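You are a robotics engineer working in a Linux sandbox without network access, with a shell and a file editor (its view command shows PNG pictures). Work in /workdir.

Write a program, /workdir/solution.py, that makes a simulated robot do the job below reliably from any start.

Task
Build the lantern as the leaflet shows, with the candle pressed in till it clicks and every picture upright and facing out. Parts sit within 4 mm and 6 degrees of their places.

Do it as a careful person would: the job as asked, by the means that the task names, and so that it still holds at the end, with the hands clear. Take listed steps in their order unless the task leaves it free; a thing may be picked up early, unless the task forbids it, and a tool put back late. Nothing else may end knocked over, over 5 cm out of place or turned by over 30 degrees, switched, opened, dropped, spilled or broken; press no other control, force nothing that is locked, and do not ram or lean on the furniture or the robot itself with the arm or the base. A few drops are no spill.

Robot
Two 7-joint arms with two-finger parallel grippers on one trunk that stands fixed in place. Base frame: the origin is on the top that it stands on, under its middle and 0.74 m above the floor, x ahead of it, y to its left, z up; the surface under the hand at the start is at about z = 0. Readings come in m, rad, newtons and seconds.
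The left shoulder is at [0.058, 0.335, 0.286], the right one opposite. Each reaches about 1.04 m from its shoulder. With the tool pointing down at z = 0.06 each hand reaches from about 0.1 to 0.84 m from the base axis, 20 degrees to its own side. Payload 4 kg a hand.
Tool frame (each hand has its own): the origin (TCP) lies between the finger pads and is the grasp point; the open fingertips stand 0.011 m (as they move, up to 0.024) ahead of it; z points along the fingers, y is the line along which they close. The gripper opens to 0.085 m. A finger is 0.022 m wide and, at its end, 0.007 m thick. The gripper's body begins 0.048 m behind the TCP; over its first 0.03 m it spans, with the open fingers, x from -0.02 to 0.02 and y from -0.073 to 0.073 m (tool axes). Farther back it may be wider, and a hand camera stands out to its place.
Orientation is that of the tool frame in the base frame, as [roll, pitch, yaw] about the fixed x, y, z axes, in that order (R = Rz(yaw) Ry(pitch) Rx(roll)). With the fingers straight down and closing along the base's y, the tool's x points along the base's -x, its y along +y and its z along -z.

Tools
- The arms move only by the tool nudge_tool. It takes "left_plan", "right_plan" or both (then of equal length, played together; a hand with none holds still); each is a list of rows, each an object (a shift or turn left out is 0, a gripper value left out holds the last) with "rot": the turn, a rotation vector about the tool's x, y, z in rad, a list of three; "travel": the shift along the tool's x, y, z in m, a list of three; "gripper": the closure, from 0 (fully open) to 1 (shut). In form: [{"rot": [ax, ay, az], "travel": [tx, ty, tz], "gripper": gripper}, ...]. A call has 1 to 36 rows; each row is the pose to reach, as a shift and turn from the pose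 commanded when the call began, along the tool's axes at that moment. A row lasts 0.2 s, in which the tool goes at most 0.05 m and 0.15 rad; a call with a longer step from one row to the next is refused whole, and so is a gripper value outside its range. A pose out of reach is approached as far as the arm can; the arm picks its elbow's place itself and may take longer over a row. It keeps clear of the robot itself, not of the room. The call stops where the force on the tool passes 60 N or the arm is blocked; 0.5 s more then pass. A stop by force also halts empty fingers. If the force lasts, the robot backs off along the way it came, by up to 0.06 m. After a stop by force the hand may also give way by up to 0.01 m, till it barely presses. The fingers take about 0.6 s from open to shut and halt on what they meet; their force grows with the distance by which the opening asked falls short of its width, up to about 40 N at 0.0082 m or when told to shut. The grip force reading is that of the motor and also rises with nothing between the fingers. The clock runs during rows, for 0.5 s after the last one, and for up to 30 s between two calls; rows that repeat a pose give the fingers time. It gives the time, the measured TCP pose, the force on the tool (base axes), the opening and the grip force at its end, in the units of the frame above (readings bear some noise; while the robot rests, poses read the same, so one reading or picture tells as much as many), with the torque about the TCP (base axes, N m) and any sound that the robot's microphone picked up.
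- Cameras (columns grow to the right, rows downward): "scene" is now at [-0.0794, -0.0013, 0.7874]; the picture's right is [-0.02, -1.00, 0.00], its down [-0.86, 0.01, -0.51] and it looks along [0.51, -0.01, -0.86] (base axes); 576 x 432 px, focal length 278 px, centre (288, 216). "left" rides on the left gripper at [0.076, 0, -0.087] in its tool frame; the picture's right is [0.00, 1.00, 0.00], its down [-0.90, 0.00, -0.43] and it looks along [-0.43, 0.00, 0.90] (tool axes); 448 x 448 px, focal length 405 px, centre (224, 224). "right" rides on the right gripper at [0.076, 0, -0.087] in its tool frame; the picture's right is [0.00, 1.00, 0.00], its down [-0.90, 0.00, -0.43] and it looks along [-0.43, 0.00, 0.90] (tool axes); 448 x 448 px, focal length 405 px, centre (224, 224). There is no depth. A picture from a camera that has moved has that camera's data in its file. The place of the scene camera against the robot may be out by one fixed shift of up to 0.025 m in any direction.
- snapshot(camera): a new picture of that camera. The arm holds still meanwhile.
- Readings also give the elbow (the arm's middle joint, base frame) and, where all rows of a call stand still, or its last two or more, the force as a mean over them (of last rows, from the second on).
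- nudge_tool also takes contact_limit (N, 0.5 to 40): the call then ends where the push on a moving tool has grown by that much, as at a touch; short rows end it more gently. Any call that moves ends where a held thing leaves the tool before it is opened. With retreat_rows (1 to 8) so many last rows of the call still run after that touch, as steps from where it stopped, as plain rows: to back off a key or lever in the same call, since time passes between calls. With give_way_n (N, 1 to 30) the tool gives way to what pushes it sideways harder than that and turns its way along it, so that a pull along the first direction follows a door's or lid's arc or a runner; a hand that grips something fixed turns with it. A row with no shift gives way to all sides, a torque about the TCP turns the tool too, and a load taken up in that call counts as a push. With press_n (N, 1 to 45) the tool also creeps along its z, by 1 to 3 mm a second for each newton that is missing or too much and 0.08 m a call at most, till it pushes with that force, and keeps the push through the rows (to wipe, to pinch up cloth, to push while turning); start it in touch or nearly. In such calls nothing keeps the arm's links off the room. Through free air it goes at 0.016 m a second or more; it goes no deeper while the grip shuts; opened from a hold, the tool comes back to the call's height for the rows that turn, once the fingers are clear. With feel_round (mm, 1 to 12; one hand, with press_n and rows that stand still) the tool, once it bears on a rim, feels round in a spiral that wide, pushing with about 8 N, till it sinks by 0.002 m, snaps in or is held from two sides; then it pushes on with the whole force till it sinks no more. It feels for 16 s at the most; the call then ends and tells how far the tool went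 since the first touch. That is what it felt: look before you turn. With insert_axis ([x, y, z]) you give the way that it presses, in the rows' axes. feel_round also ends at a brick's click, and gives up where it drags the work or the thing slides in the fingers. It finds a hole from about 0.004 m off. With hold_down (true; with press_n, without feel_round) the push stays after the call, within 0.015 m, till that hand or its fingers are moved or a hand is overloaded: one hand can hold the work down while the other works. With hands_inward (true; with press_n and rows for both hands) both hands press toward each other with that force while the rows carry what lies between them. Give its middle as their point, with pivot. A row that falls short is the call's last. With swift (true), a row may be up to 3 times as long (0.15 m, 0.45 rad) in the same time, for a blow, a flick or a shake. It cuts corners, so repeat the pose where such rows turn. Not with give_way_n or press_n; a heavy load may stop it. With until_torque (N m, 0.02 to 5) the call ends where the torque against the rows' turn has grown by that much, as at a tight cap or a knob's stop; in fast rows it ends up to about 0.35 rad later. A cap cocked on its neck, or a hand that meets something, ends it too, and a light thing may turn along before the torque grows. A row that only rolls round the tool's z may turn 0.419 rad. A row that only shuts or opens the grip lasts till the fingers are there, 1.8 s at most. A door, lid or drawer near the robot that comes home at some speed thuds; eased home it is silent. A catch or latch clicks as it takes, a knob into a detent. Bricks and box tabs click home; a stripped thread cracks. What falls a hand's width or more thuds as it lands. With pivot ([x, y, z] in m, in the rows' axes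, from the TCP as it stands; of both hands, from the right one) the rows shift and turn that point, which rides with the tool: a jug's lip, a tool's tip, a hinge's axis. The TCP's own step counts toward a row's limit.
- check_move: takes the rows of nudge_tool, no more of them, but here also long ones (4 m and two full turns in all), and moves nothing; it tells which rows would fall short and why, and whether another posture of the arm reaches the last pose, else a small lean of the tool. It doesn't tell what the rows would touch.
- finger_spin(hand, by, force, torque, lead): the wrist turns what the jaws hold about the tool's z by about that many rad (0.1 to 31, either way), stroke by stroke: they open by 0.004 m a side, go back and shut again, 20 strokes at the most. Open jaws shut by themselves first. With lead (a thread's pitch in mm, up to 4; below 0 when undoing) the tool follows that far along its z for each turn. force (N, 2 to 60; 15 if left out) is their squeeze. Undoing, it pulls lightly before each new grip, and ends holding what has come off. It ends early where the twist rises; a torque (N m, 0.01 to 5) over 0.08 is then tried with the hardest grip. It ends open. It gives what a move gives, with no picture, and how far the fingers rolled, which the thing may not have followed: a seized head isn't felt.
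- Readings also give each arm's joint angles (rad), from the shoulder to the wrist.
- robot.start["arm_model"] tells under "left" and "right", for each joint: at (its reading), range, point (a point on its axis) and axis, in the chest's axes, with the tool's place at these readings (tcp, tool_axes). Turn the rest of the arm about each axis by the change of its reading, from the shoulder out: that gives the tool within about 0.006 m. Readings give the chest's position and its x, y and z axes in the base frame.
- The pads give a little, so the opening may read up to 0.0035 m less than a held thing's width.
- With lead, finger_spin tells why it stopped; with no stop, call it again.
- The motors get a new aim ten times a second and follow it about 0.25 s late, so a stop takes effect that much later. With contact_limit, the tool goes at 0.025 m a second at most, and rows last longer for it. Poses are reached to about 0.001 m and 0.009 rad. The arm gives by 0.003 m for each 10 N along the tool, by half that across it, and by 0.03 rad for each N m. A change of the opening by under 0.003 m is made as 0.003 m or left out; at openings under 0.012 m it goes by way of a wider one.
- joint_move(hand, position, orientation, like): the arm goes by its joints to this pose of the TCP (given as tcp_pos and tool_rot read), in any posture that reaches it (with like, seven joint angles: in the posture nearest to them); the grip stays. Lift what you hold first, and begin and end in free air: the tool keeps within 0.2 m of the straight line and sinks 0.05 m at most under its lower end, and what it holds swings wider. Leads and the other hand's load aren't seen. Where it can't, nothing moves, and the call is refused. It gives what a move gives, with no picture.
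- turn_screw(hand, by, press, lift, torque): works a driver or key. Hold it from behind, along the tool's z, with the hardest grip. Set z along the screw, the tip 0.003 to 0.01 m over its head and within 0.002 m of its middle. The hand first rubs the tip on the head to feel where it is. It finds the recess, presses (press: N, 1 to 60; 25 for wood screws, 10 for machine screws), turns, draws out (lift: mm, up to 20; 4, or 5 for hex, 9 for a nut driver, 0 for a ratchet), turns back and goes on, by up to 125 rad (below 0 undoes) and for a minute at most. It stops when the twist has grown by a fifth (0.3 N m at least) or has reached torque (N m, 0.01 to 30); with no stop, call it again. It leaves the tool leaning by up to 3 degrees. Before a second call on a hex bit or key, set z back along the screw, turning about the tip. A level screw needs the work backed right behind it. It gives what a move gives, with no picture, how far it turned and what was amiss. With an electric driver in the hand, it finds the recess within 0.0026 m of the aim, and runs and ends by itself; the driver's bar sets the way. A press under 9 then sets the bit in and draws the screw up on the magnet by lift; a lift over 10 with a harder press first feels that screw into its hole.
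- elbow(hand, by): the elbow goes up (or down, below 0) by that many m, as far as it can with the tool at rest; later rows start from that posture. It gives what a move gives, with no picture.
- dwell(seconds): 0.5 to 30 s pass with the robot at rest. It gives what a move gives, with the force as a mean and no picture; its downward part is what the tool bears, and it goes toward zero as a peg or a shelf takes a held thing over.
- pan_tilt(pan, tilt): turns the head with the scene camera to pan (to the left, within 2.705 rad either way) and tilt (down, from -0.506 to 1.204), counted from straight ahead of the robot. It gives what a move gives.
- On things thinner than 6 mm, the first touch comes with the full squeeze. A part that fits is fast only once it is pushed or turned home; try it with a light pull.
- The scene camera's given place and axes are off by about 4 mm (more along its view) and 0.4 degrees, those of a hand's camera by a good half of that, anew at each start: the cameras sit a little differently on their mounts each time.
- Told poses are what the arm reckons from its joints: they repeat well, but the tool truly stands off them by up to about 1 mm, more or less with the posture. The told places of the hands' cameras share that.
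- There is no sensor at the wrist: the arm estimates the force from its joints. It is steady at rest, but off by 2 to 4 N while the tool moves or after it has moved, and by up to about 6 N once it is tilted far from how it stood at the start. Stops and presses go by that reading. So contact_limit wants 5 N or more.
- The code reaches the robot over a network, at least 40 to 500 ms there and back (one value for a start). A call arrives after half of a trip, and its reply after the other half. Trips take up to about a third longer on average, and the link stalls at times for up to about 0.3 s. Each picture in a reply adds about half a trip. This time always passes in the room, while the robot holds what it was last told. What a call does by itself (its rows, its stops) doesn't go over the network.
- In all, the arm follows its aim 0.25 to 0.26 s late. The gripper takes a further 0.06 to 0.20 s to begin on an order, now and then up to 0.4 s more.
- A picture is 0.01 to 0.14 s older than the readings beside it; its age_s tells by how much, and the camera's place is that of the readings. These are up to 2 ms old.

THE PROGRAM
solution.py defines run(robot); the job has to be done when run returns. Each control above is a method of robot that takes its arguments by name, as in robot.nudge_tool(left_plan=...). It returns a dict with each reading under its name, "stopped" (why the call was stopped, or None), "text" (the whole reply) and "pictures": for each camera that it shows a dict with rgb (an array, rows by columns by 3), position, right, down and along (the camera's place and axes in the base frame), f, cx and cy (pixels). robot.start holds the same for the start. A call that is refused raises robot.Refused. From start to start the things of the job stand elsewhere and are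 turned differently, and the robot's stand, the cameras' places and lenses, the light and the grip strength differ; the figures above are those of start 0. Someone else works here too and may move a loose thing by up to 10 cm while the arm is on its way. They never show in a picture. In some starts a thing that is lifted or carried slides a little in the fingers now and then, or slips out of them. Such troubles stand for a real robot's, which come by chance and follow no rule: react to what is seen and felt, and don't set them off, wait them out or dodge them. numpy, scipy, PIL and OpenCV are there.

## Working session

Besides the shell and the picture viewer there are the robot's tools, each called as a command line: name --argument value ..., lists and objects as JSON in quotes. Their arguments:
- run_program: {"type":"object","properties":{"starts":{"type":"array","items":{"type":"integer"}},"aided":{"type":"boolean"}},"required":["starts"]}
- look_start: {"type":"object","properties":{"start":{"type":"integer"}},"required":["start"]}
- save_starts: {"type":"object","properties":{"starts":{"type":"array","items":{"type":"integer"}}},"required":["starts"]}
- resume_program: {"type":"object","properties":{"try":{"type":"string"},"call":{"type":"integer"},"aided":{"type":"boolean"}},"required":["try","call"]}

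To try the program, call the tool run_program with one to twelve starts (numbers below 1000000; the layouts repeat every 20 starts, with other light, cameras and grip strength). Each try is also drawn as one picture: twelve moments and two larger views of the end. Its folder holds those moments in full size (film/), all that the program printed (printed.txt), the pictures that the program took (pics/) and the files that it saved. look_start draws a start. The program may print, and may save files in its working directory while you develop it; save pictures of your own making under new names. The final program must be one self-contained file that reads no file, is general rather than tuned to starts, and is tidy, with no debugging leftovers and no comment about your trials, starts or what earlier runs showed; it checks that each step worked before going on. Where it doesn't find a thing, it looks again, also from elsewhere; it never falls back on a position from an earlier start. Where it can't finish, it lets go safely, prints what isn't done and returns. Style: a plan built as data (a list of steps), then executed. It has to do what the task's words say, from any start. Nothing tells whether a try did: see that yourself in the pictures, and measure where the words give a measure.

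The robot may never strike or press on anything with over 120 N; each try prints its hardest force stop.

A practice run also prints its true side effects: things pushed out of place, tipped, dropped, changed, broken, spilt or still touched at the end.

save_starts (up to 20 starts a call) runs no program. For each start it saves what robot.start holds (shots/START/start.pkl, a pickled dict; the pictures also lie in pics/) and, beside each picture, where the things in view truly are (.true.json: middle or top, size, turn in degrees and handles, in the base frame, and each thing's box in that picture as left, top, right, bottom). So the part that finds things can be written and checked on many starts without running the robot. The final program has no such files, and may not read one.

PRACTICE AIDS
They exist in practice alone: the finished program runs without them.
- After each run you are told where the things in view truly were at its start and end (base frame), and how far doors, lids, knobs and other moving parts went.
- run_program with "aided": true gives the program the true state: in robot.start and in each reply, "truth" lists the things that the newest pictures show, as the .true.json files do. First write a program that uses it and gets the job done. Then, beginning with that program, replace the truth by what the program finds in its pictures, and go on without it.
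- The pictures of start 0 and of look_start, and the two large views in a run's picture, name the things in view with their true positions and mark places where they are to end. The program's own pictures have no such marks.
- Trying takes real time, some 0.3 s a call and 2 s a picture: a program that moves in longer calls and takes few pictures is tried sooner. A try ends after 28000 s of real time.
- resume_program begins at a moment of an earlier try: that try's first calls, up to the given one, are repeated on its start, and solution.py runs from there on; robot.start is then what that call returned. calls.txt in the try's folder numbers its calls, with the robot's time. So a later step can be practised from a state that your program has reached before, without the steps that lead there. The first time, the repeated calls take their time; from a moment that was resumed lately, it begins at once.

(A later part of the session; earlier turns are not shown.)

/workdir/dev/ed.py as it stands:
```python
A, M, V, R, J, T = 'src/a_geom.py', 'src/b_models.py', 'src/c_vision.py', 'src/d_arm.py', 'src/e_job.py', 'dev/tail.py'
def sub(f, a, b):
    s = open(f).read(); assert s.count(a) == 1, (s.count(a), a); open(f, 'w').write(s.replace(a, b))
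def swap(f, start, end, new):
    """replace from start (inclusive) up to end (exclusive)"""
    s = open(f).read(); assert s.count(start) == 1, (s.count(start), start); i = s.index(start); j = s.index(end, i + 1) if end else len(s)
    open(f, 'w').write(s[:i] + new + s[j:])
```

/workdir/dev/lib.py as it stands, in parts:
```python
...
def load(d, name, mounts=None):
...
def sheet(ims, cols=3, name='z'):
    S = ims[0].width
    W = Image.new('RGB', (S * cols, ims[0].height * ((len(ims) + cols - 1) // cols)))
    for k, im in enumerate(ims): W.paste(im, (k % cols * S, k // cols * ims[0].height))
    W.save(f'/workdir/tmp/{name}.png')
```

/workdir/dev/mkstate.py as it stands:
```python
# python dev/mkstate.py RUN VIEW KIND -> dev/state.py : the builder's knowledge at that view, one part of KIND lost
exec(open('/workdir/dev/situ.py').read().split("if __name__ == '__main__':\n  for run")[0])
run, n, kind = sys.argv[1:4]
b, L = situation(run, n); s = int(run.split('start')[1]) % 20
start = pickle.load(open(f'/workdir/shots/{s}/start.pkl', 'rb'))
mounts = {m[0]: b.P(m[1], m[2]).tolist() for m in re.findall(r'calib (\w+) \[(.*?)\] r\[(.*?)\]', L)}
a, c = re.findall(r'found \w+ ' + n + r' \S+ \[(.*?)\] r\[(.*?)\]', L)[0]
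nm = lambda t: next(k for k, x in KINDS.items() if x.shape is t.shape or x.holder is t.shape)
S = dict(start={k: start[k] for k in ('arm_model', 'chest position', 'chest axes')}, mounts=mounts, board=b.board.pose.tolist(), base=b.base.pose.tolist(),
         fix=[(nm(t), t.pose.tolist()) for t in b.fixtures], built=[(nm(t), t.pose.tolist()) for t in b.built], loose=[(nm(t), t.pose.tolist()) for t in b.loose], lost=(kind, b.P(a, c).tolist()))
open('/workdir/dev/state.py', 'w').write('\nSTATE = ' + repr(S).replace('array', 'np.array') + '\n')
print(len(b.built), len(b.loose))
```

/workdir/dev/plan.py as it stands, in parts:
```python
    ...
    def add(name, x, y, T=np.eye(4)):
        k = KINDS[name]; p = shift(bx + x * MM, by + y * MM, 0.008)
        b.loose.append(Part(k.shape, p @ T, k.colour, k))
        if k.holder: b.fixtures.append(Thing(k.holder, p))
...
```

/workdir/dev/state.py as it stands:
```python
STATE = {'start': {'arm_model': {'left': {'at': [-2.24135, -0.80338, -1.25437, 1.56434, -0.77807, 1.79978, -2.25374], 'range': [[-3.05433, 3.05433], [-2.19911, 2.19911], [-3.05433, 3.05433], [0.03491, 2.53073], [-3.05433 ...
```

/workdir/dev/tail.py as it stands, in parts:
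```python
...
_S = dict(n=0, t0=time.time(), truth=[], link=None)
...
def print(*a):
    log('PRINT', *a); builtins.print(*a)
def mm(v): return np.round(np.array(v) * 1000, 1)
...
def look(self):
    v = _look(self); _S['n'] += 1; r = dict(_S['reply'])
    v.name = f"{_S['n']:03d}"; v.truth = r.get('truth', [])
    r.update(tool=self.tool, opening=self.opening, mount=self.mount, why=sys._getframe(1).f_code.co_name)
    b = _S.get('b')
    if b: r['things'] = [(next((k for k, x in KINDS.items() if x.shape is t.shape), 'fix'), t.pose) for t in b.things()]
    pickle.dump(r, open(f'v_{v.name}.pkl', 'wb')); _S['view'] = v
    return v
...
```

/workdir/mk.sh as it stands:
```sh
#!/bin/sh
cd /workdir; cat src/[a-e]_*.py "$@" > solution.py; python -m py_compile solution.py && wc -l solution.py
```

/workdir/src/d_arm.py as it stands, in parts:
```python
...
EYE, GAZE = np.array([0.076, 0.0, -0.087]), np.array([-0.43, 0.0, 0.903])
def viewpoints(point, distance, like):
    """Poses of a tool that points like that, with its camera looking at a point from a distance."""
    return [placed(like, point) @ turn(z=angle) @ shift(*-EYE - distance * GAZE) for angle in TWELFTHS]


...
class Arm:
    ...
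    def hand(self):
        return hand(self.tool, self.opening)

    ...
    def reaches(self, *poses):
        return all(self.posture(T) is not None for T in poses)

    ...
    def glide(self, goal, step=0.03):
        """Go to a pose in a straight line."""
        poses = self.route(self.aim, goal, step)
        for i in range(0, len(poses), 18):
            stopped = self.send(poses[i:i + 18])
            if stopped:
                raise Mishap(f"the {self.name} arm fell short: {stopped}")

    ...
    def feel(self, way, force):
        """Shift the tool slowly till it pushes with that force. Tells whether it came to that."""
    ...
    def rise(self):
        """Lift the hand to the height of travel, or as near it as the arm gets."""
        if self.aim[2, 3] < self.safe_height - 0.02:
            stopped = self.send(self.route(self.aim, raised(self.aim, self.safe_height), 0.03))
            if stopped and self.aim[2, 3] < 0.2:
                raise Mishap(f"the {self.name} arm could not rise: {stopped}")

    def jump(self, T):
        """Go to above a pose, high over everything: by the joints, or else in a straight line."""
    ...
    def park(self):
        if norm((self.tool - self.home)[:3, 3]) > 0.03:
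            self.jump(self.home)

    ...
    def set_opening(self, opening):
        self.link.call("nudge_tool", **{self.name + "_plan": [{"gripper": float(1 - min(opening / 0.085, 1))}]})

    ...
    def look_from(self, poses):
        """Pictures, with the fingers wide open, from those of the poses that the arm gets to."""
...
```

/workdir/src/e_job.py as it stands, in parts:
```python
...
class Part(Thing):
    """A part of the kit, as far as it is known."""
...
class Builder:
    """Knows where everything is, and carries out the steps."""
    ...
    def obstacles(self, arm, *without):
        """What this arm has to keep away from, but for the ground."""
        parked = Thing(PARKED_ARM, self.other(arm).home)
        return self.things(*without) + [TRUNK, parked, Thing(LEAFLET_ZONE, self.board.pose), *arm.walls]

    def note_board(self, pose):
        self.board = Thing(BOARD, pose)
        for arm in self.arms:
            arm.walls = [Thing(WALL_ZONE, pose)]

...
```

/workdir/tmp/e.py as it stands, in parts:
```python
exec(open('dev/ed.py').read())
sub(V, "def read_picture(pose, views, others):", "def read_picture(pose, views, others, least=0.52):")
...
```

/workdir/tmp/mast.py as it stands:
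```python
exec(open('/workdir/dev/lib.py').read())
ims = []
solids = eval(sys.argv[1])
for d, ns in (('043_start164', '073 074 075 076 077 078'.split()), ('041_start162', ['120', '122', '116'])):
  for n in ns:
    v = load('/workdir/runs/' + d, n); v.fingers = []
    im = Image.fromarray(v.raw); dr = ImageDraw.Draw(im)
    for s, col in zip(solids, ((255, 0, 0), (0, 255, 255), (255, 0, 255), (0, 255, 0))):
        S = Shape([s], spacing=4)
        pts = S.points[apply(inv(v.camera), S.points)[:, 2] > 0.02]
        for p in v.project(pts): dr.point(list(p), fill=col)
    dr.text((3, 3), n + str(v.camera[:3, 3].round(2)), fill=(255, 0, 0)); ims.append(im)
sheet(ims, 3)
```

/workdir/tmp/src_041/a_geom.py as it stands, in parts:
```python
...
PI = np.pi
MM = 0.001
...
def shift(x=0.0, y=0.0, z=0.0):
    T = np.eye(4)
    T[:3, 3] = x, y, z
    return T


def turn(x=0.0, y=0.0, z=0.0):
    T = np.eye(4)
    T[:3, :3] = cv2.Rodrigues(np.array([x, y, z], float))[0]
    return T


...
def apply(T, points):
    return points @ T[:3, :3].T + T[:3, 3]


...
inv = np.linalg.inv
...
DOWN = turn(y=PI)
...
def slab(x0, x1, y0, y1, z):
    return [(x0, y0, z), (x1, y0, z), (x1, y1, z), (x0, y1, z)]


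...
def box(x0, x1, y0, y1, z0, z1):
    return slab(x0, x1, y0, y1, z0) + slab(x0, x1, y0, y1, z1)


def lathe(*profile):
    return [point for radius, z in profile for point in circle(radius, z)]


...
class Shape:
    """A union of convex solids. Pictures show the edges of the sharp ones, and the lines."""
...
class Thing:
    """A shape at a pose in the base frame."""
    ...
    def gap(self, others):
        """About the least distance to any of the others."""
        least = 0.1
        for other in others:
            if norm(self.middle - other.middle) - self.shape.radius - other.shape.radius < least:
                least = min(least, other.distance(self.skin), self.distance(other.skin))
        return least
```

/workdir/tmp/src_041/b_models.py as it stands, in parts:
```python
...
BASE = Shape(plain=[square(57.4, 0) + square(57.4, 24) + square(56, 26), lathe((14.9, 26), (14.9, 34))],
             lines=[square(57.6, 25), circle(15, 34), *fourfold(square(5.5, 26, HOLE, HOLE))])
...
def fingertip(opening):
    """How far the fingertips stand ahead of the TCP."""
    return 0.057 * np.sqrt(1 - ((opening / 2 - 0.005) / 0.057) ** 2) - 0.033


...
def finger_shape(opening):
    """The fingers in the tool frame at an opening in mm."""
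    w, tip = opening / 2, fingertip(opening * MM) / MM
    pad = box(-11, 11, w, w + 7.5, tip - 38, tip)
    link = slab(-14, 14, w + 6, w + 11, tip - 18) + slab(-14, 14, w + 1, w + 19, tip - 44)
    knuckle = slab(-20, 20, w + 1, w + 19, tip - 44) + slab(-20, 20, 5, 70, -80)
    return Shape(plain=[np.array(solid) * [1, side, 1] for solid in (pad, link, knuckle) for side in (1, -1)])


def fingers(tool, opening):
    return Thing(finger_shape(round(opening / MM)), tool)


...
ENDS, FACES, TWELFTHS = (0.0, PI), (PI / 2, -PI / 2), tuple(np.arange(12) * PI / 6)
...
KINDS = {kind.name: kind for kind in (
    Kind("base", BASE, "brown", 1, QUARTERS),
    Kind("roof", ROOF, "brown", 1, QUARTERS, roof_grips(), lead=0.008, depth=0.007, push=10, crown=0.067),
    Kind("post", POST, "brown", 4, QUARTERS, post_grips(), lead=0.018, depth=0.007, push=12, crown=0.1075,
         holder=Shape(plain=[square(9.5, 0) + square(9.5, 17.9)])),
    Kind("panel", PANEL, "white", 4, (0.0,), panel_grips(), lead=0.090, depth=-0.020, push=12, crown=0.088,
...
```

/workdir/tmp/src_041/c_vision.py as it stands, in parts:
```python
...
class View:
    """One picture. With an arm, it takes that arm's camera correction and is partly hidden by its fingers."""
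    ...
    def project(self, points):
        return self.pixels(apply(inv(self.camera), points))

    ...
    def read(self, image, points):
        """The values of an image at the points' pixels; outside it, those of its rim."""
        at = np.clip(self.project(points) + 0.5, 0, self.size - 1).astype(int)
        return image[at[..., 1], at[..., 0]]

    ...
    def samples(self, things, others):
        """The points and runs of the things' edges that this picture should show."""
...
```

View /workdir/tmp/z.png

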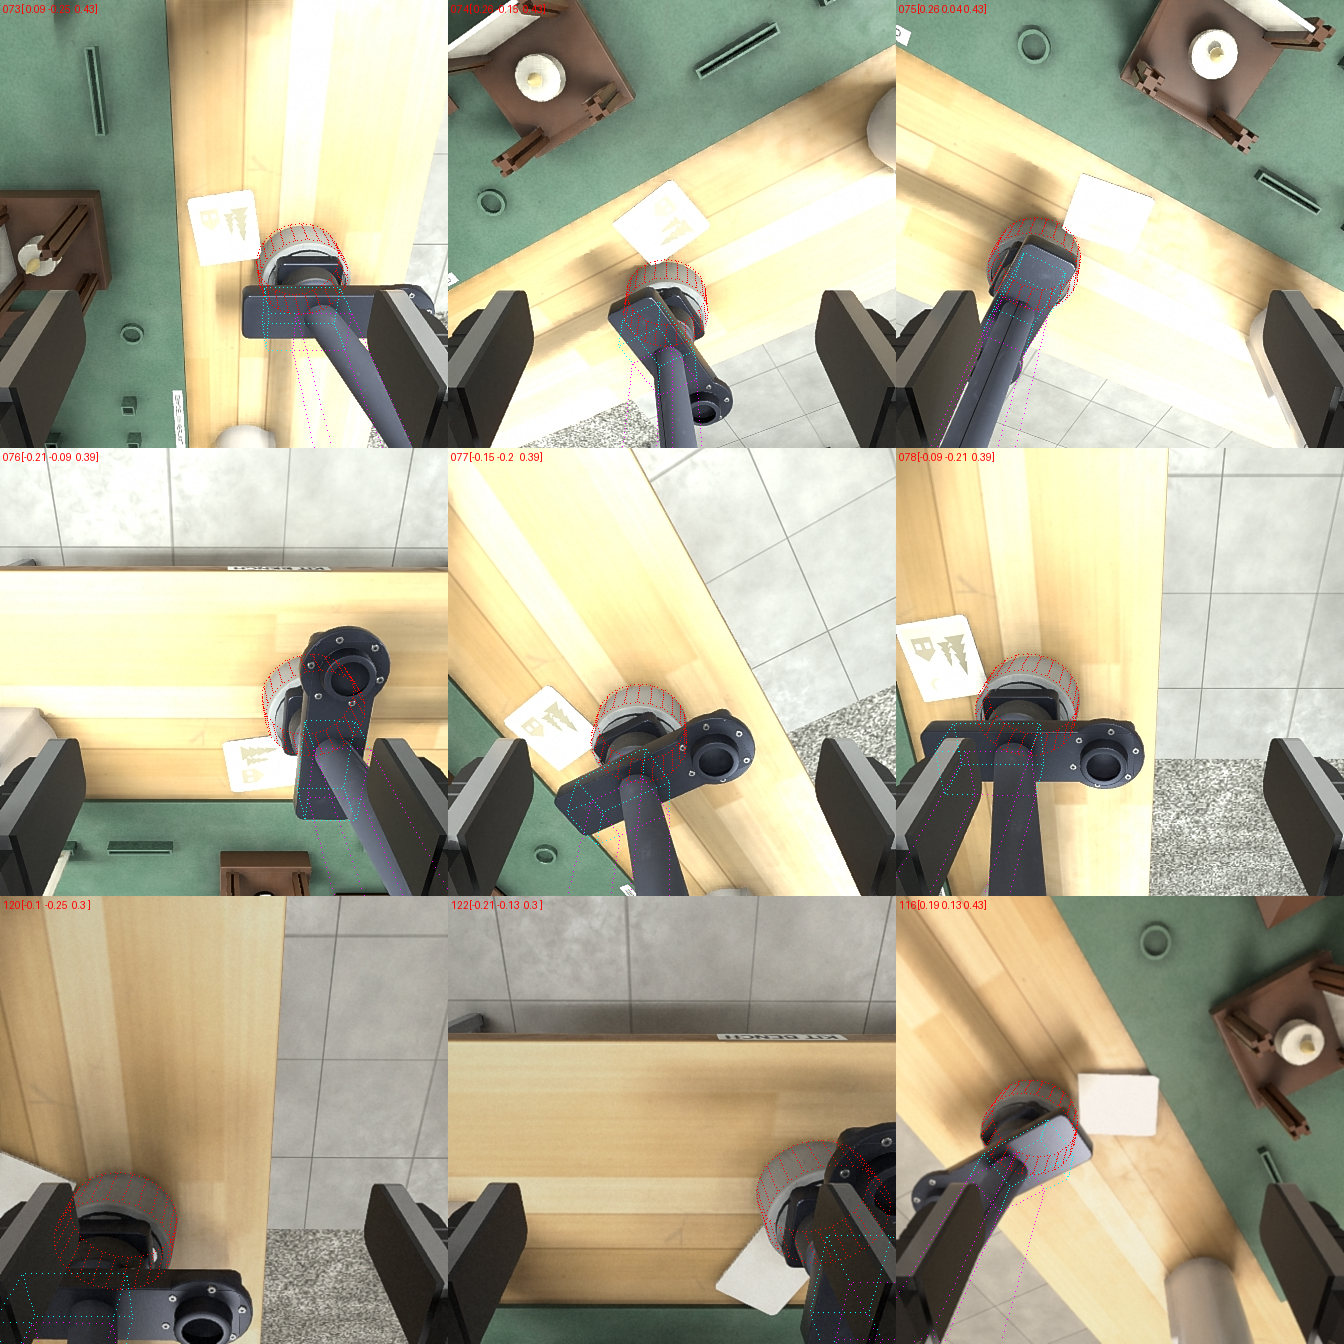

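```bash
cd /workdir && python dev/mkstate.py 043_start166 029 post && cat > dev/t_push.py <<'EOF'

def restore2(robot):
    robot.start.update(STATE['start']); A = np.array
    b = Builder(robot); _S['b'] = b; _S['link'] = b.link
    for arm in b.arms: arm.mount = A(STATE['mounts'][arm.name])
    b.note_board(A(STATE['board'])); b.base = Thing(BASE, A(STATE['base']), 'brown')
    b.fixtures = [Thing(KINDS[k].holder, A(T)) for k, T in STATE['fix']]
    b.built = [Thing(KINDS[k].shape, A(T), KINDS[k].colour) for k, T in STATE['built']]
    b.loose = [Part(KINDS[k].shape, A(T), KINDS[k].colour, KINDS[k]) for k, T in STATE['loose']]
    k, T = STATE['lost']; part = Part(KINDS[k].shape, A(T), KINDS[k].colour, KINDS[k]); b.loose.append(part)
    return b, part
def _run(robot):
    b, part = restore2(robot); arm = b.arms[1]
    def descend(x, y, head, z):
        tool = shift(x, y, z) @ turn(z=head) @ DOWN @ shift(z=-fingertip(0))
        arm.jump(tool); arm.set_opening(0.0); arm.glide(shift(z=0.04) @ tool)
        f0 = b.link.readings['left_wrist_force']
        s = arm.feel([0, 0, -0.04], 6)
        print(x, y, head, z, s, 'tip z', mm(arm.tool[2, 3] - fingertip(0)), 'open', arm.opening, f0, b.link.readings['left_wrist_force'], b.link.readings['stopped'])
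        arm.rise()
    descend(0.23, -0.02, 3.14, 0.0085)
    descend(0.23, -0.02, 3.14, 0.0065)
    descend(0.23, -0.02, 3.14, 0.003)
    descend(0.23, -0.02, 1.6, 0.0085)
    descend(0.4487, -0.0011, -3.02, 0.0085)
    descend(0.3177, -0.0153, 1.69, 0.0085)
    descend(0.3147, -0.0153, 1.69, 0.0085)
    descend(0.3177, -0.0113, 1.69, 0.0085)
EOF
./mk.sh dev/tail.py dev/state.py dev/t_push.py
```

```text
1 8
1809 solution.py
```

resume_program --try "043_start166" --call 100 --aided true

```text
start 166: the program ran to its end; ended at 405 s after 40 calls; force stops 0; side effects: none; picture: runs/044_start166/film.png
truly, at the start (base frame, m): grooved post middle [0.275, 0.175, 0.062], turned -90.0 degrees; grooved post middle [0.275, 0.25, 0.062], turned -90.0 degrees; grooved post middle [0.395, 0.175, 0.062], turned -90.0 degrees; grooved post middle [0.395, 0.25, 0.062], turned -90.0 degrees; picture panel middle [0.267, -0.25, 0.052], turned -90.0 degrees; picture panel middle [0.267, -0.375, 0.052], turned -90.0 degrees; picture panel middle [0.397, -0.25, 0.052], turned -90.0 degrees; picture panel middle [0.397, -0.375, 0.052], turned -90.0 degrees; lantern roof middle [0.415, 0.07, 0.042], turned -90.0 degrees; electric candle middle [0.26, 0.05, 0.035], turned -90.0 degrees; lantern leaflet middle [0.627, -0.153, 0.133], turned -93.0 degrees; lantern base middle [0.335, -0.09, 0.025], turned -90.0 degrees; lantern kit board middle [0.345, -0.09, 0.013], turned -90.0 degrees
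truly, at the end (base frame, m): grooved post middle [0.275, 0.175, 0.062], turned -90.0 degrees; grooved post middle [0.275, 0.25, 0.062], turned -90.0 degrees; grooved post middle [0.383, -0.01, 0.016], turned -177.0 degrees; grooved post middle [0.395, 0.25, 0.062], turned -90.0 degrees; picture panel middle [0.265, -0.25, 0.052], turned -90.0 degrees; picture panel middle [0.265, -0.375, 0.052], turned -90.0 degrees; picture panel middle [0.395, -0.25, 0.052], turned -90.0 degrees; picture panel middle [0.395, -0.375, 0.052], turned -90.0 degrees; lantern roof middle [0.414, 0.072, 0.042], turned -90.0 degrees; electric candle middle [0.335, -0.09, 0.061], turned -45.0 degrees; lantern base middle [0.335, -0.09, 0.025], turned -90.0 degrees; lantern kit board middle [0.345, -0.09, 0.013], turned -90.0 degrees; lantern leaflet middle [0.627, -0.153, 0.133], turned -93.0 degrees
0.23 -0.02 3.14 0.0085 False tip z 8.1 open 0.0 [0.8, -0.1, -0.1] [0.5, -1.3, 0.5] None
0.23 -0.02 3.14 0.0065 False tip z 8.0 open 0.0 [0.4, 0.0, -0.4] [0.2, 1.1, 3.9] None
0.23 -0.02 3.14 0.003 True tip z 7.9 open 0.0 [1.5, 1.1, -0.1] [0.2, 0.0, 1.2] stopped in row 11 (left hand): the force on the tool changed by as much as was asked; the commanded pose now lies on the row's line, as far along as the tool got
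0.23 -0.02 1.6 0.0085 False tip z 8.5 open 0.0 [-0.3, 0.4, -0.3] [1.3, 0.0, -0.2] None
0.4487 -0.0011 -3.02 0.0085 False tip z 10.2 open 0.0 [0.2, 0.2, 1.2] [0.5, -2.1, 3.1] None
0.3177 -0.0153 1.69 0.0085 True tip z 11.1 open 0.0 [0.4, 0.1, 0.4] [2.0, -0.9, 1.3] stopped in row 11 (left hand): the force on the tool changed by as much as was asked; the commanded pose now lies on the row's line, as far along as the tool got
0.3147 -0.0153 1.69 0.0085 False tip z 8.6 open 0.0 [0.5, 0.1, 0.7] [0.7, -0.1, -0.1] None
0.3177 -0.0113 1.69 0.0085 False tip z 9.3 open 0.0 [0.4, 0.0, -0.7] [-1.9, -0.7, 2.2] None
```

```bash
cd /workdir && cat > dev/t_finger.py <<'EOF'

def _run(robot):
    robot.start.update(STATE['start']); A = np.array
    b = Builder(robot); _S['link'] = b.link
    for arm in b.arms: arm.mount = A(STATE['mounts'][arm.name])
    R, L = b.arms
    L.park(); R.park()
    out = []
    for head in (0, PI / 2):
        # right hand points along +y, level; left camera looks straight down on it
        for roll in (head,):
            T = shift(0.40, -0.13, 0.22) @ turn(x=0.9) @ DOWN @ turn(z=roll + PI / 2 * 0)
            if not R.reaches(T): T = T @ turn(z=PI)
            L.park(); R.jump(T); R.glide(T)
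            for w in (0.0, 0.027, 0.084):
                R.set_opening(w)
                tip = apply(R.tool, A([0, 0, 0.005]))
                best = None
                for like in [turn(z=a) @ turn(y=t) @ DOWN for a in TWELFTHS for t in (0, 0.3, 0.6)]:
                    for P in viewpoints(tip, 0.22, like):
                        g = P[:3, :3] @ GAZE
                        want = max(abs(g @ R.tool[:3, 0]), abs(g @ R.tool[:3, 1]))
                        if (best is None or want > best[0]) and want > 0.9 and gap(hand(P, 0.085), R.hand) > 0.02 and L.reaches(P): best = want, P
                    if w: break
                if not w: L.look_from([best[1]])
                v = L.look()
                out.append(dict(pic=_S['reply']['pictures']['left'], mount=L.mount, tool=R.tool, w=R.opening))
    pickle.dump(out, open('fingers.pkl', 'wb'))
EOF
./mk.sh dev/tail.py dev/state.py dev/t_finger.py
```

```text
1809 solution.py
```

resume_program --try "043_start166" --call 100 --aided true

```text
start 166: the program ran to its end; ended at 402 s after 25 calls; force stops 0; side effects: none; picture: runs/045_start166/film.png
truly, at the start (base frame, m): grooved post middle [0.275, 0.175, 0.062], turned -90.0 degrees; grooved post middle [0.275, 0.25, 0.062], turned -90.0 degrees; grooved post middle [0.395, 0.175, 0.062], turned -90.0 degrees; grooved post middle [0.395, 0.25, 0.062], turned -90.0 degrees; picture panel middle [0.267, -0.25, 0.052], turned -90.0 degrees; picture panel middle [0.267, -0.375, 0.052], turned -90.0 degrees; picture panel middle [0.397, -0.25, 0.052], turned -90.0 degrees; picture panel middle [0.397, -0.375, 0.052], turned -90.0 degrees; lantern roof middle [0.415, 0.07, 0.042], turned -90.0 degrees; electric candle middle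 [0.26, 0.05, 0.035], turned -90.0 degrees; lantern leaflet middle [0.627, -0.153, 0.133], turned -93.0 degrees; lantern base middle [0.335, -0.09, 0.025], turned -90.0 degrees; lantern kit board middle [0.345, -0.09, 0.013], turned -90.0 degrees
truly, at the end (base frame, m): grooved post middle [0.275, 0.175, 0.062], turned -90.0 degrees; grooved post middle [0.275, 0.25, 0.062], turned -90.0 degrees; grooved post middle [0.381, -0.01, 0.016], turned -176.0 degrees; grooved post middle [0.395, 0.25, 0.062], turned -90.0 degrees; picture panel middle [0.267, -0.25, 0.052], turned -90.0 degrees; picture panel middle [0.267, -0.375, 0.052], turned -90.0 degrees; picture panel middle [0.397, -0.25, 0.052], turned -90.0 degrees; picture panel middle [0.397, -0.375, 0.052], turned -90.0 degrees; lantern roof middle [0.415, 0.07, 0.042], turned -90.0 degrees; electric candle middle [0.335, -0.09, 0.061], turned -45.0 degrees; lantern base middle [0.335, -0.09, 0.025], turned -90.0 degrees; lantern kit board middle [0.345, -0.09, 0.013], turned -90.0 degrees; lantern leaflet middle [0.627, -0.153, 0.133], turned -93.0 degrees
```

```bash
cd /workdir && cat > tmp/fing.py <<'EOF'
exec(open('/workdir/dev/lib.py').read())
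out = pickle.load(open('/workdir/runs/045_start166/fingers.pkl', 'rb')); ims = []
for o in out:
    v = View(o['pic'], NS(mount=o['mount'], tool=np.eye(4), opening=0.085)); v.fingers = []
    F = fingers(o['tool'], max(o['w'], 0)); S = Shape([c / MM for c in F.shape.corners], spacing=0.7)
    c = v.project(apply(o['tool'], np.array([0, 0, 0.0]))); s = 130 if o['w'] < 0.05 else 260; K = 520 / s
    x0, y0 = int(c[0] - s / 2), int(c[1] - s / 2)
    raw = np.uint8(255 * (np.asarray(o['pic']['rgb']) / 255) ** 0.6)
    im = Image.fromarray(raw).crop((x0, y0, x0 + s, y0 + s)).resize((520, 520), Image.BICUBIC); d = ImageDraw.Draw(im)
    pts, _ = v.samples([Thing(S, o['tool'])], [])
    for p in (v.project(pts) + 0.5 - [x0, y0]) * K: d.point(list(p), fill=(255, 0, 0))
    d.text((3, 3), f"{o['w']} {((inv(o['tool']) @ v.camera)[:3, 3] * 1000).round()}", fill=(255, 255, 0)); ims.append(im)
sheet(ims, 3)
EOF
python tmp/fing.py
```

```text
(no output)
```

View /workdir/tmp/z.png

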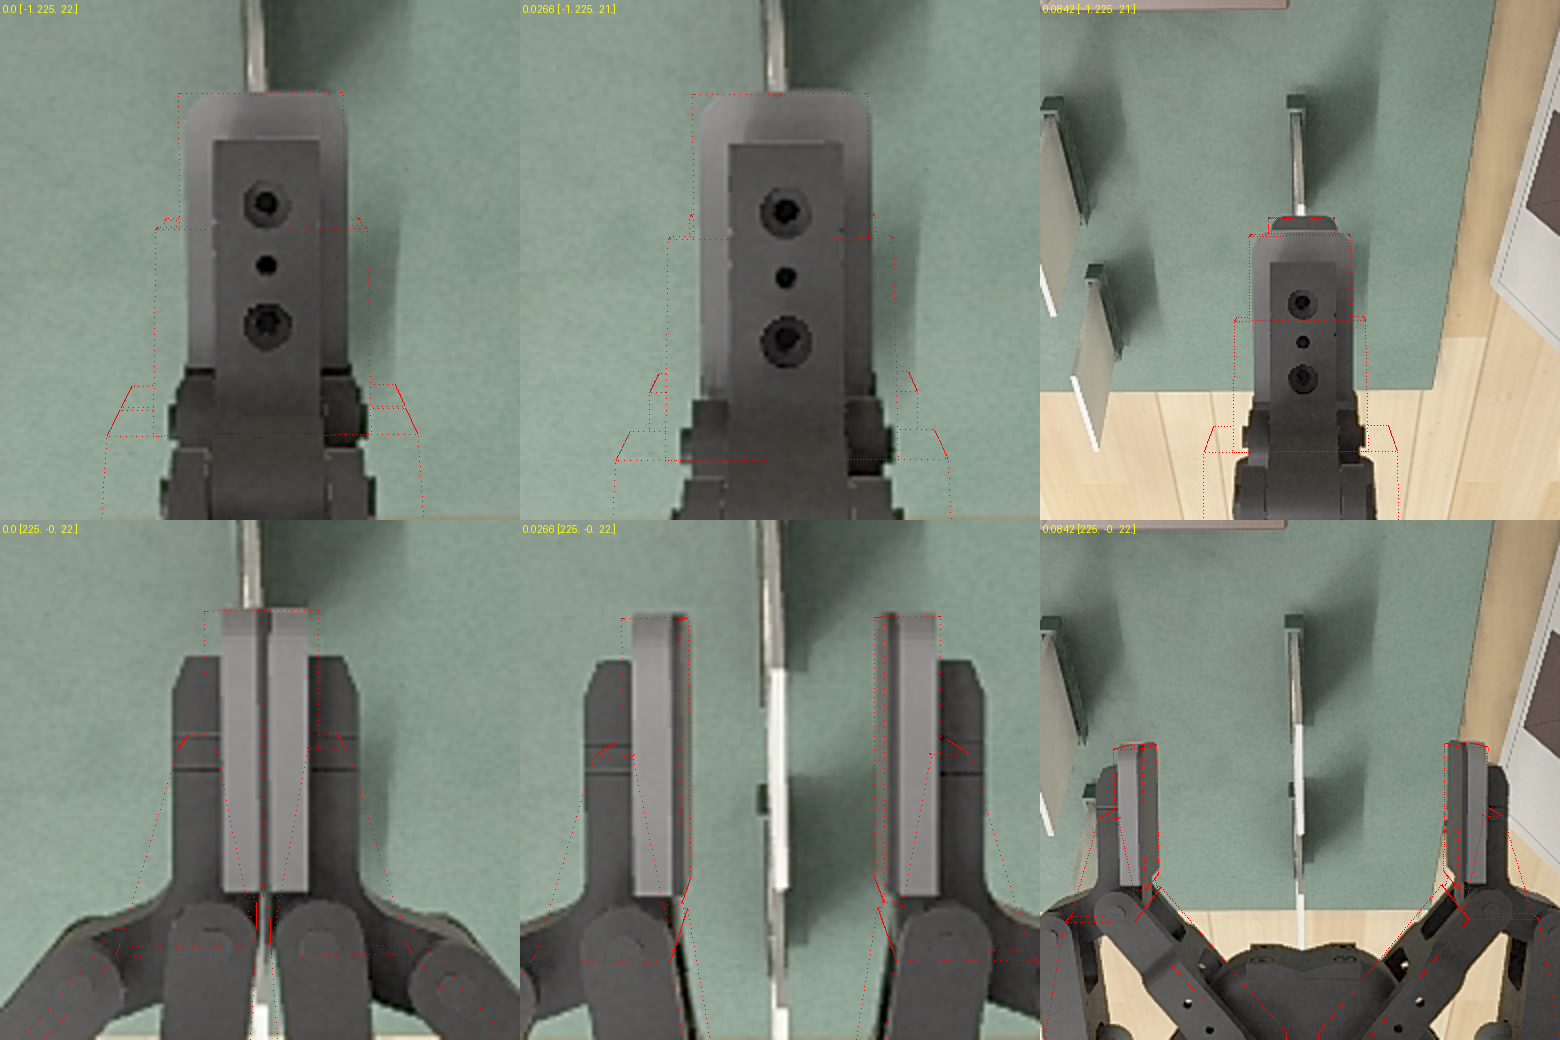

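```bash
cd /workdir && python - <<'EOF'
exec(open('dev/ed.py').read())
swap(M, '    pad = box(-11, 11', '\n\ndef fingers(', '''    pad = box(-11, 11, w, w + 7, tip - 38, tip)
    back = slab(-7, 7, w + 7, w + 11.6, tip - 6.4) + box(-7, 7, w + 7, w + 13.6, tip - 38, tip - 11.5)
    knuckle = (slab(-14, 14, w + 1, w + 14, tip - 36) + slab(-14, 14, w + 1, w + 31, tip - 46)
               + box(-20, 20, 5, 66, -80, -62))
    return Shape(plain=[np.array(solid) * [1, side, 1] for solid in (pad, back, knuckle) for side in (1, -1)])
''')
swap(M, 'TRUNK = ', 'PARKED_ARM', '''TRUNK = Thing(Shape(plain=[lathe((52, 0), (52, 100)), lathe((68, 100), (68, 850)), box(-400, -50, -400, 400, 0, 850)]
                    + [np.add(lathe((65, 0), (65, 360)), (58, y, 0)) for y in (-335, 335)]), np.eye(4))
''')
EOF
python tmp/fing.py; cp tmp/z.png tmp/z1.png; python tmp/mast.py "[lathe((52,0),(52,100)), lathe((68,100),(68,150))]"; python dev/plan.py
```

```text
0.345 -0.04 8 can(0.26,0.10) l 0.00 1.6>2.4 | pos(0.27,0.23) l 0.00 3.1>3.1 | pos(0.39,0.23) l 0.00 3.1>-0.0 | pos(0.27,0.30) l 0.12 3.1>1.6 | pos(0.39,0.30) l 0.00 3.1>1.6 | pan(0.39,-0.20) r 0.03 -1.6>1.6 | pan(0.26,-0.20) r 0.03 -1.6>3.1 | pan(0.39,-0.33) r 0.03 -1.6>-0.0 | pan(0.26,-0.33) r 0.40 1.6>1.6 | roo(0.41,0.12) l 0.00 3.1>1.6
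0.345 0.01 6 can(0.26,0.15) l 0.00 3.1>2.4 | pos(0.27,0.28) l 0.12 3.1>3.1 | pos(0.39,0.28) l 0.00 3.1>-0.0 | pos(0.27,0.35) l 0.12 3.1>1.6 | pos(0.39,0.35) l 0.00 3.1>1.6 | pan(0.39,-0.15) r 0.03 -1.6>1.6 | pan(0.26,-0.15) r 0.03 -1.6>3.1 | pan(0.39,-0.28) r 0.03 -1.6>-0.0 | pan(0.26,-0.28) r 0.12 -1.6>-1.6 | roo(0.41,0.17) l 0.00 3.1>1.6
0.345 -0.14 6 can(0.26,0.00) l 0.00 1.6>2.4 | pos(0.27,0.12) l 0.00 3.1>3.1 | pos(0.39,0.12) l 0.00 3.1>-0.0 | pos(0.27,0.20) l 0.00 3.1>1.6 | pos(0.39,0.20) l 0.00 3.1>1.6 | pan(0.39,-0.30) r 0.03 -1.6>1.6 | pan(0.26,-0.30) r 0.25 1.6>0.0 | pan(0.39,-0.43) r 0.03 1.6>-3.1 | pan(0.26,-0.43) r 0.03 -1.6>-1.6 | roo(0.41,0.02) l 0.00 3.1>1.6
0.345 -0.09 5 can(0.26,0.05) l 0.00 1.6>2.4 | pos(0.27,0.18) l 0.00 3.1>3.1 | pos(0.39,0.18) l 0.00 3.1>-0.0 | pos(0.27,0.25) l 0.00 3.1>1.6 | pos(0.39,0.25) l 0.00 3.1>1.6 | pan(0.39,-0.25) r 0.03 -1.6>1.6 | pan(0.26,-0.25) r 0.03 -1.6>3.1 | pan(0.39,-0.38) r 0.03 1.6>-3.1 | pan(0.26,-0.38) r 0.12 1.6>1.6 | roo(0.41,0.07) l 0.00 3.1>1.6
0.295 -0.04 11 can(0.21,0.10) l 0.00 1.6>2.4 | pos(0.22,0.23) l 0.12 3.1>3.1 | pos(0.34,0.23) l 0.00 3.1>-0.0 | pos(0.22,0.30) l 0.25 3.1>1.6 | pos(0.34,0.30) l 0.00 3.1>1.6 | pan(0.34,-0.20) r 0.03 -1.6>1.6 | pan(0.21,-0.20) l 0.03 1.6>-0.0 | pan(0.34,-0.33) r 0.03 -1.6>-0.0 | pan(0.21,-0.33) l 0.12 1.6>1.6 | roo(0.36,0.12) l 0.00 3.1>1.6
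```

View /workdir/tmp/z1.png

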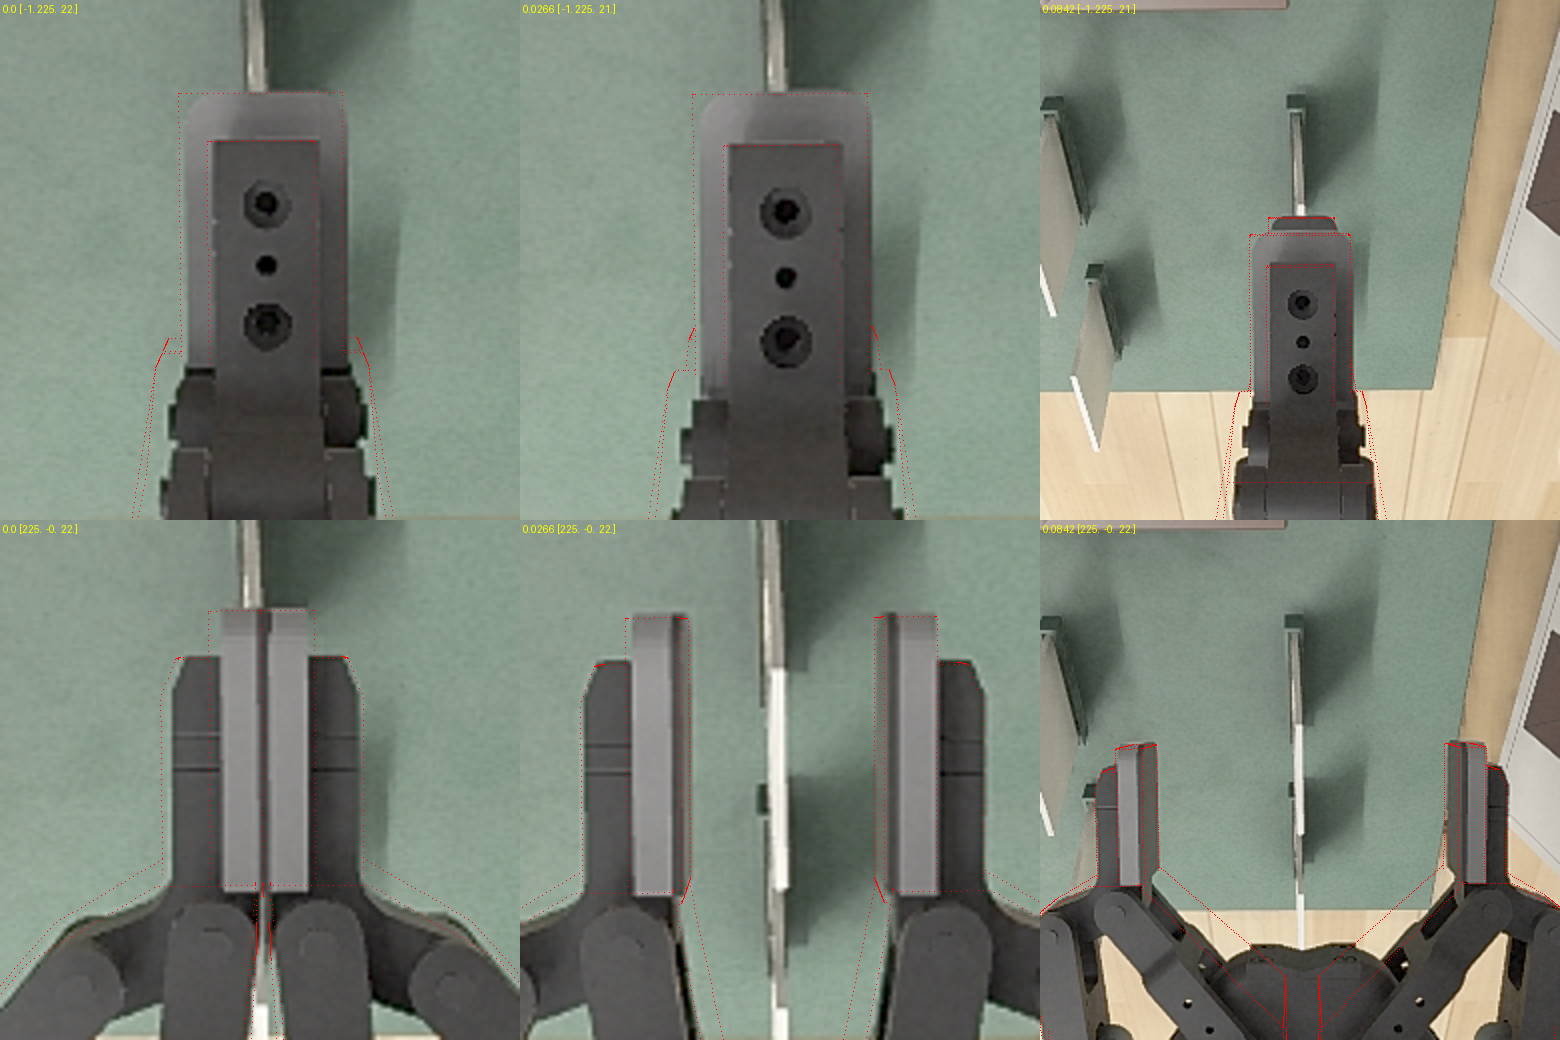

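View /workdir/tmp/z.png

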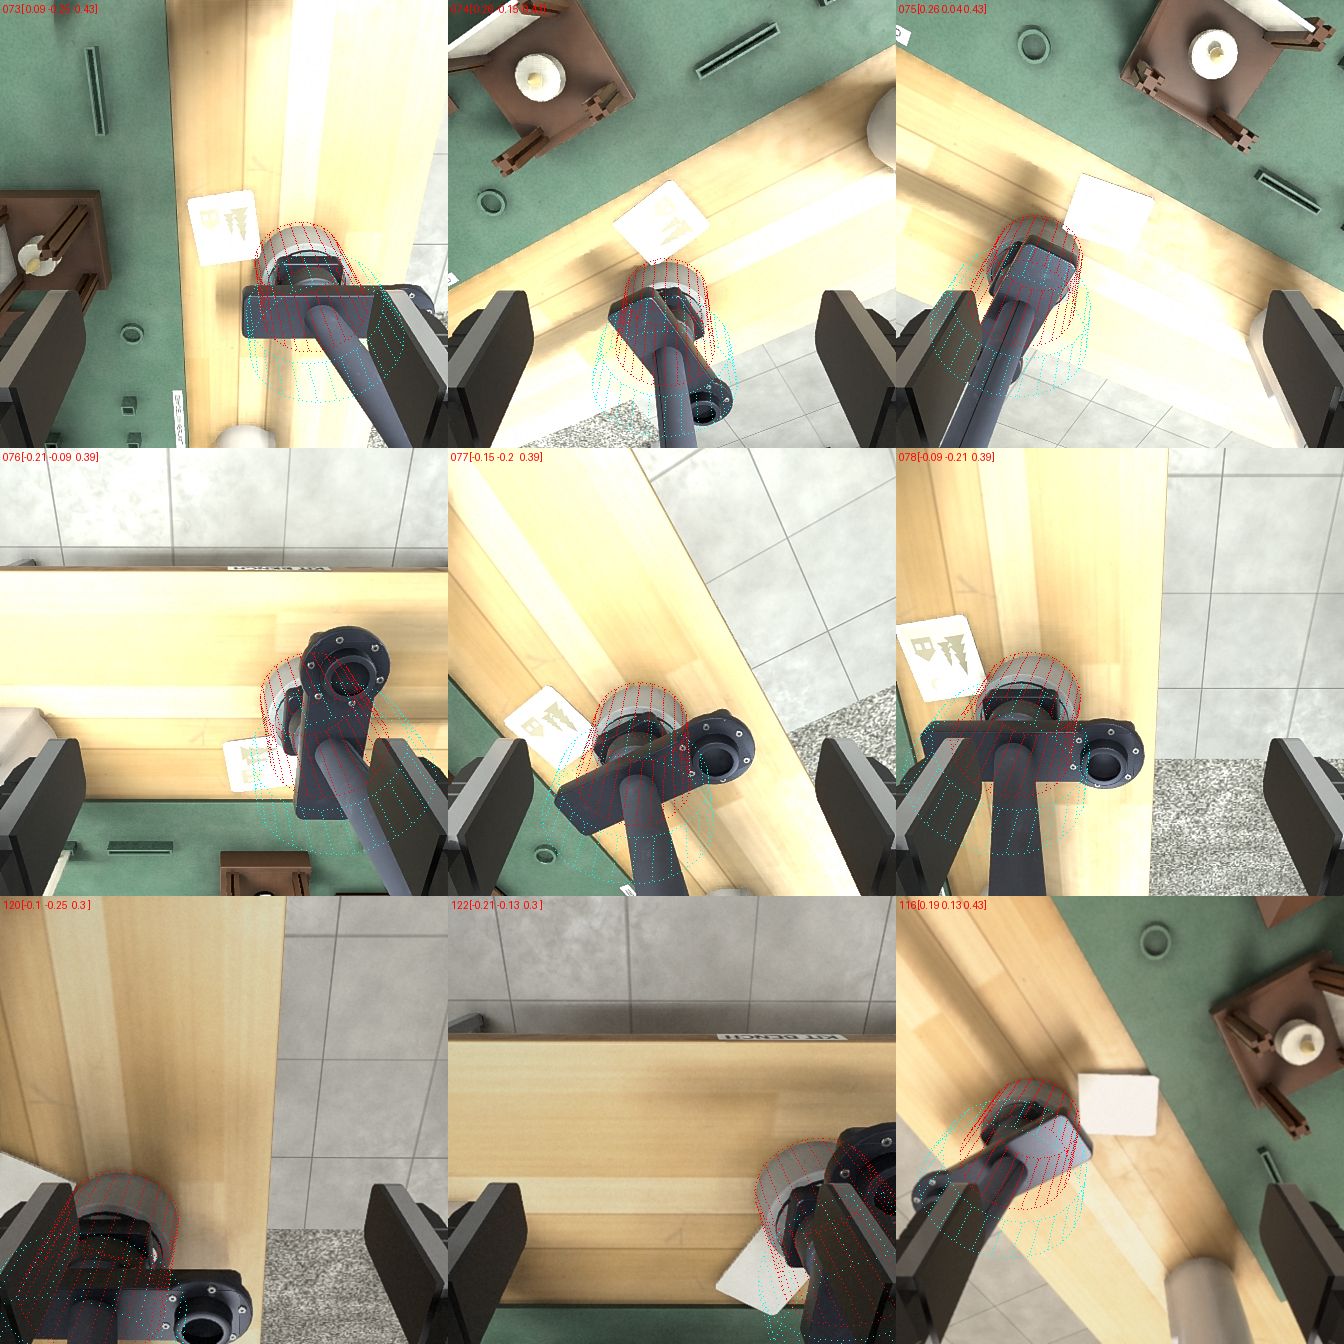

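```bash
cd /workdir && cat > tmp/tri.py <<'EOF'
exec(open('/workdir/dev/lib.py').read())
from scipy.optimize import least_squares
V = {n: load('/workdir/runs/043_start164', n) for n in ('073', '074', '077', '076')}
for obs in ({'073': (243, 287), '074': (188, 287), '077': (108, 349), '076': (296, 370)}, {'073': (243, 337), '074': (162, 308), '077': (140, 387)}):
    r = least_squares(lambda p: np.concatenate([V[n].project(p) - o for n, o in obs.items()]), [0.06, 0, 0.12]); print(r.x, r.fun)
EOF
python tmp/tri.py; cat tmp/cov.py
```

```text
[ 0.077 -0.019  0.095] [-5.35   5.767  7.332 -0.797 -1.832  0.423  2.578 -4.65 ]
[0.071 0.027 0.101] [-0.657 -2.92  -3.983  5.153 -2.168 -2.862]
import os; os.environ['OMP_NUM_THREADS'] = os.environ['OPENBLAS_NUM_THREADS'] = '1'
exec(open('/workdir/dev/situ.py').read().split("if __name__ == '__main__':\n  for run")[0])
def case(seed):
    rng = np.random.default_rng(seed)
    s, bx, by = [(0, .345, -.04), (1, .345, .01), (3, .345, -.14), (6, .345, -.09), (5, .295, -.04)][seed % 5]
    b = builder(s, bx, by); k = 5 + rng.integers(4); t = time.time()
    for step in PLAN[:k + 1]:
        part = min((p for p in b.loose if p.kind.name == step.kind), key=lambda p: norm(p.middle - b.base.middle))
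        home = part.middle
        if step is not PLAN[k]:
            b.loose.remove(part); b.built.append(Thing(part.shape, b.base.pose @ step.seat, part.colour))
    while True:
        c = home + rng.random() * (b.base.middle - home) * rng.integers(2) + rng.normal(0, 0.07, 3)
        z = 0.0095 if b.board.distance(np.array([[c[0], c[1], 0.004]])) < 0 else 0.0015
        part.pose = shift(c[0], c[1], z) @ turn(z=rng.choice([rng.uniform(0, 2 * PI), rng.choice(QUARTERS) + rng.normal(0, 0.15)])) @ turn(y=PI / 2) @ shift(z=-0.044)
        if part.gap(b.things(part)) > 0 and part.gap([b.board]) > -0.0005: break
    part.oriented = False; out = [f'{seed} L{s} k{k} {np.round(part.middle * 1000)}']
    def push(tool, way, a):
        tip = apply(tool, np.array([0, 0, fingertip(0)]))
        lane = np.cross(tip - part.middle, way / norm(way))[2]
        ask = abs(wrap(np.arctan2(way[1], way[0]) - np.arctan2(part.pose[1, 2], part.pose[0, 2]), PI / 2))
        out.append(f'push {a.name[0]} {np.round(way[:2] * 1000)} lane {lane * 1000:.0f} askew {ask:.1f}')
        for i in range(13):
            P = part.pose; part.pose = shift(*way / 13) @ P
            if part.gap(b.things(part)) < -0.001: part.pose = P; break
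    for a in b.arms: a.push = lambda tool, way, a=a: push(tool, way, a); a.park = lambda: None
    print('   ..', out[0], 'axis', np.round(part.pose[:2, 2], 2), flush=True) if os.environ.get('V') else 0
    for i in range(5):
        if time.time() - t > 300: out.append('SLOW'); break
        part.lost = False; ch = b.choose(part, PLAN[k])
        if ch: out.append('OK' + ('' if b.can_take(ch.arm, part, ch.grip, False) else ' tight') + f' lean {lean(part.pose @ ch.grip.pose):.2f}'); break
        part.lost = True; n = len(out); b.dislodge(part)
        if len(out) == n: out.append('DEAD'); break
    else: out.append('FAIL')
    return ' | '.join(out) + f'  {time.time() - t:.0f}s'
if __name__ == '__main__':
    from multiprocessing import Pool
    with Pool(int(sys.argv[3])) as p:
        for r in p.imap_unordered(case, range(int(sys.argv[1]), int(sys.argv[2]))): print(r, flush=True)
```

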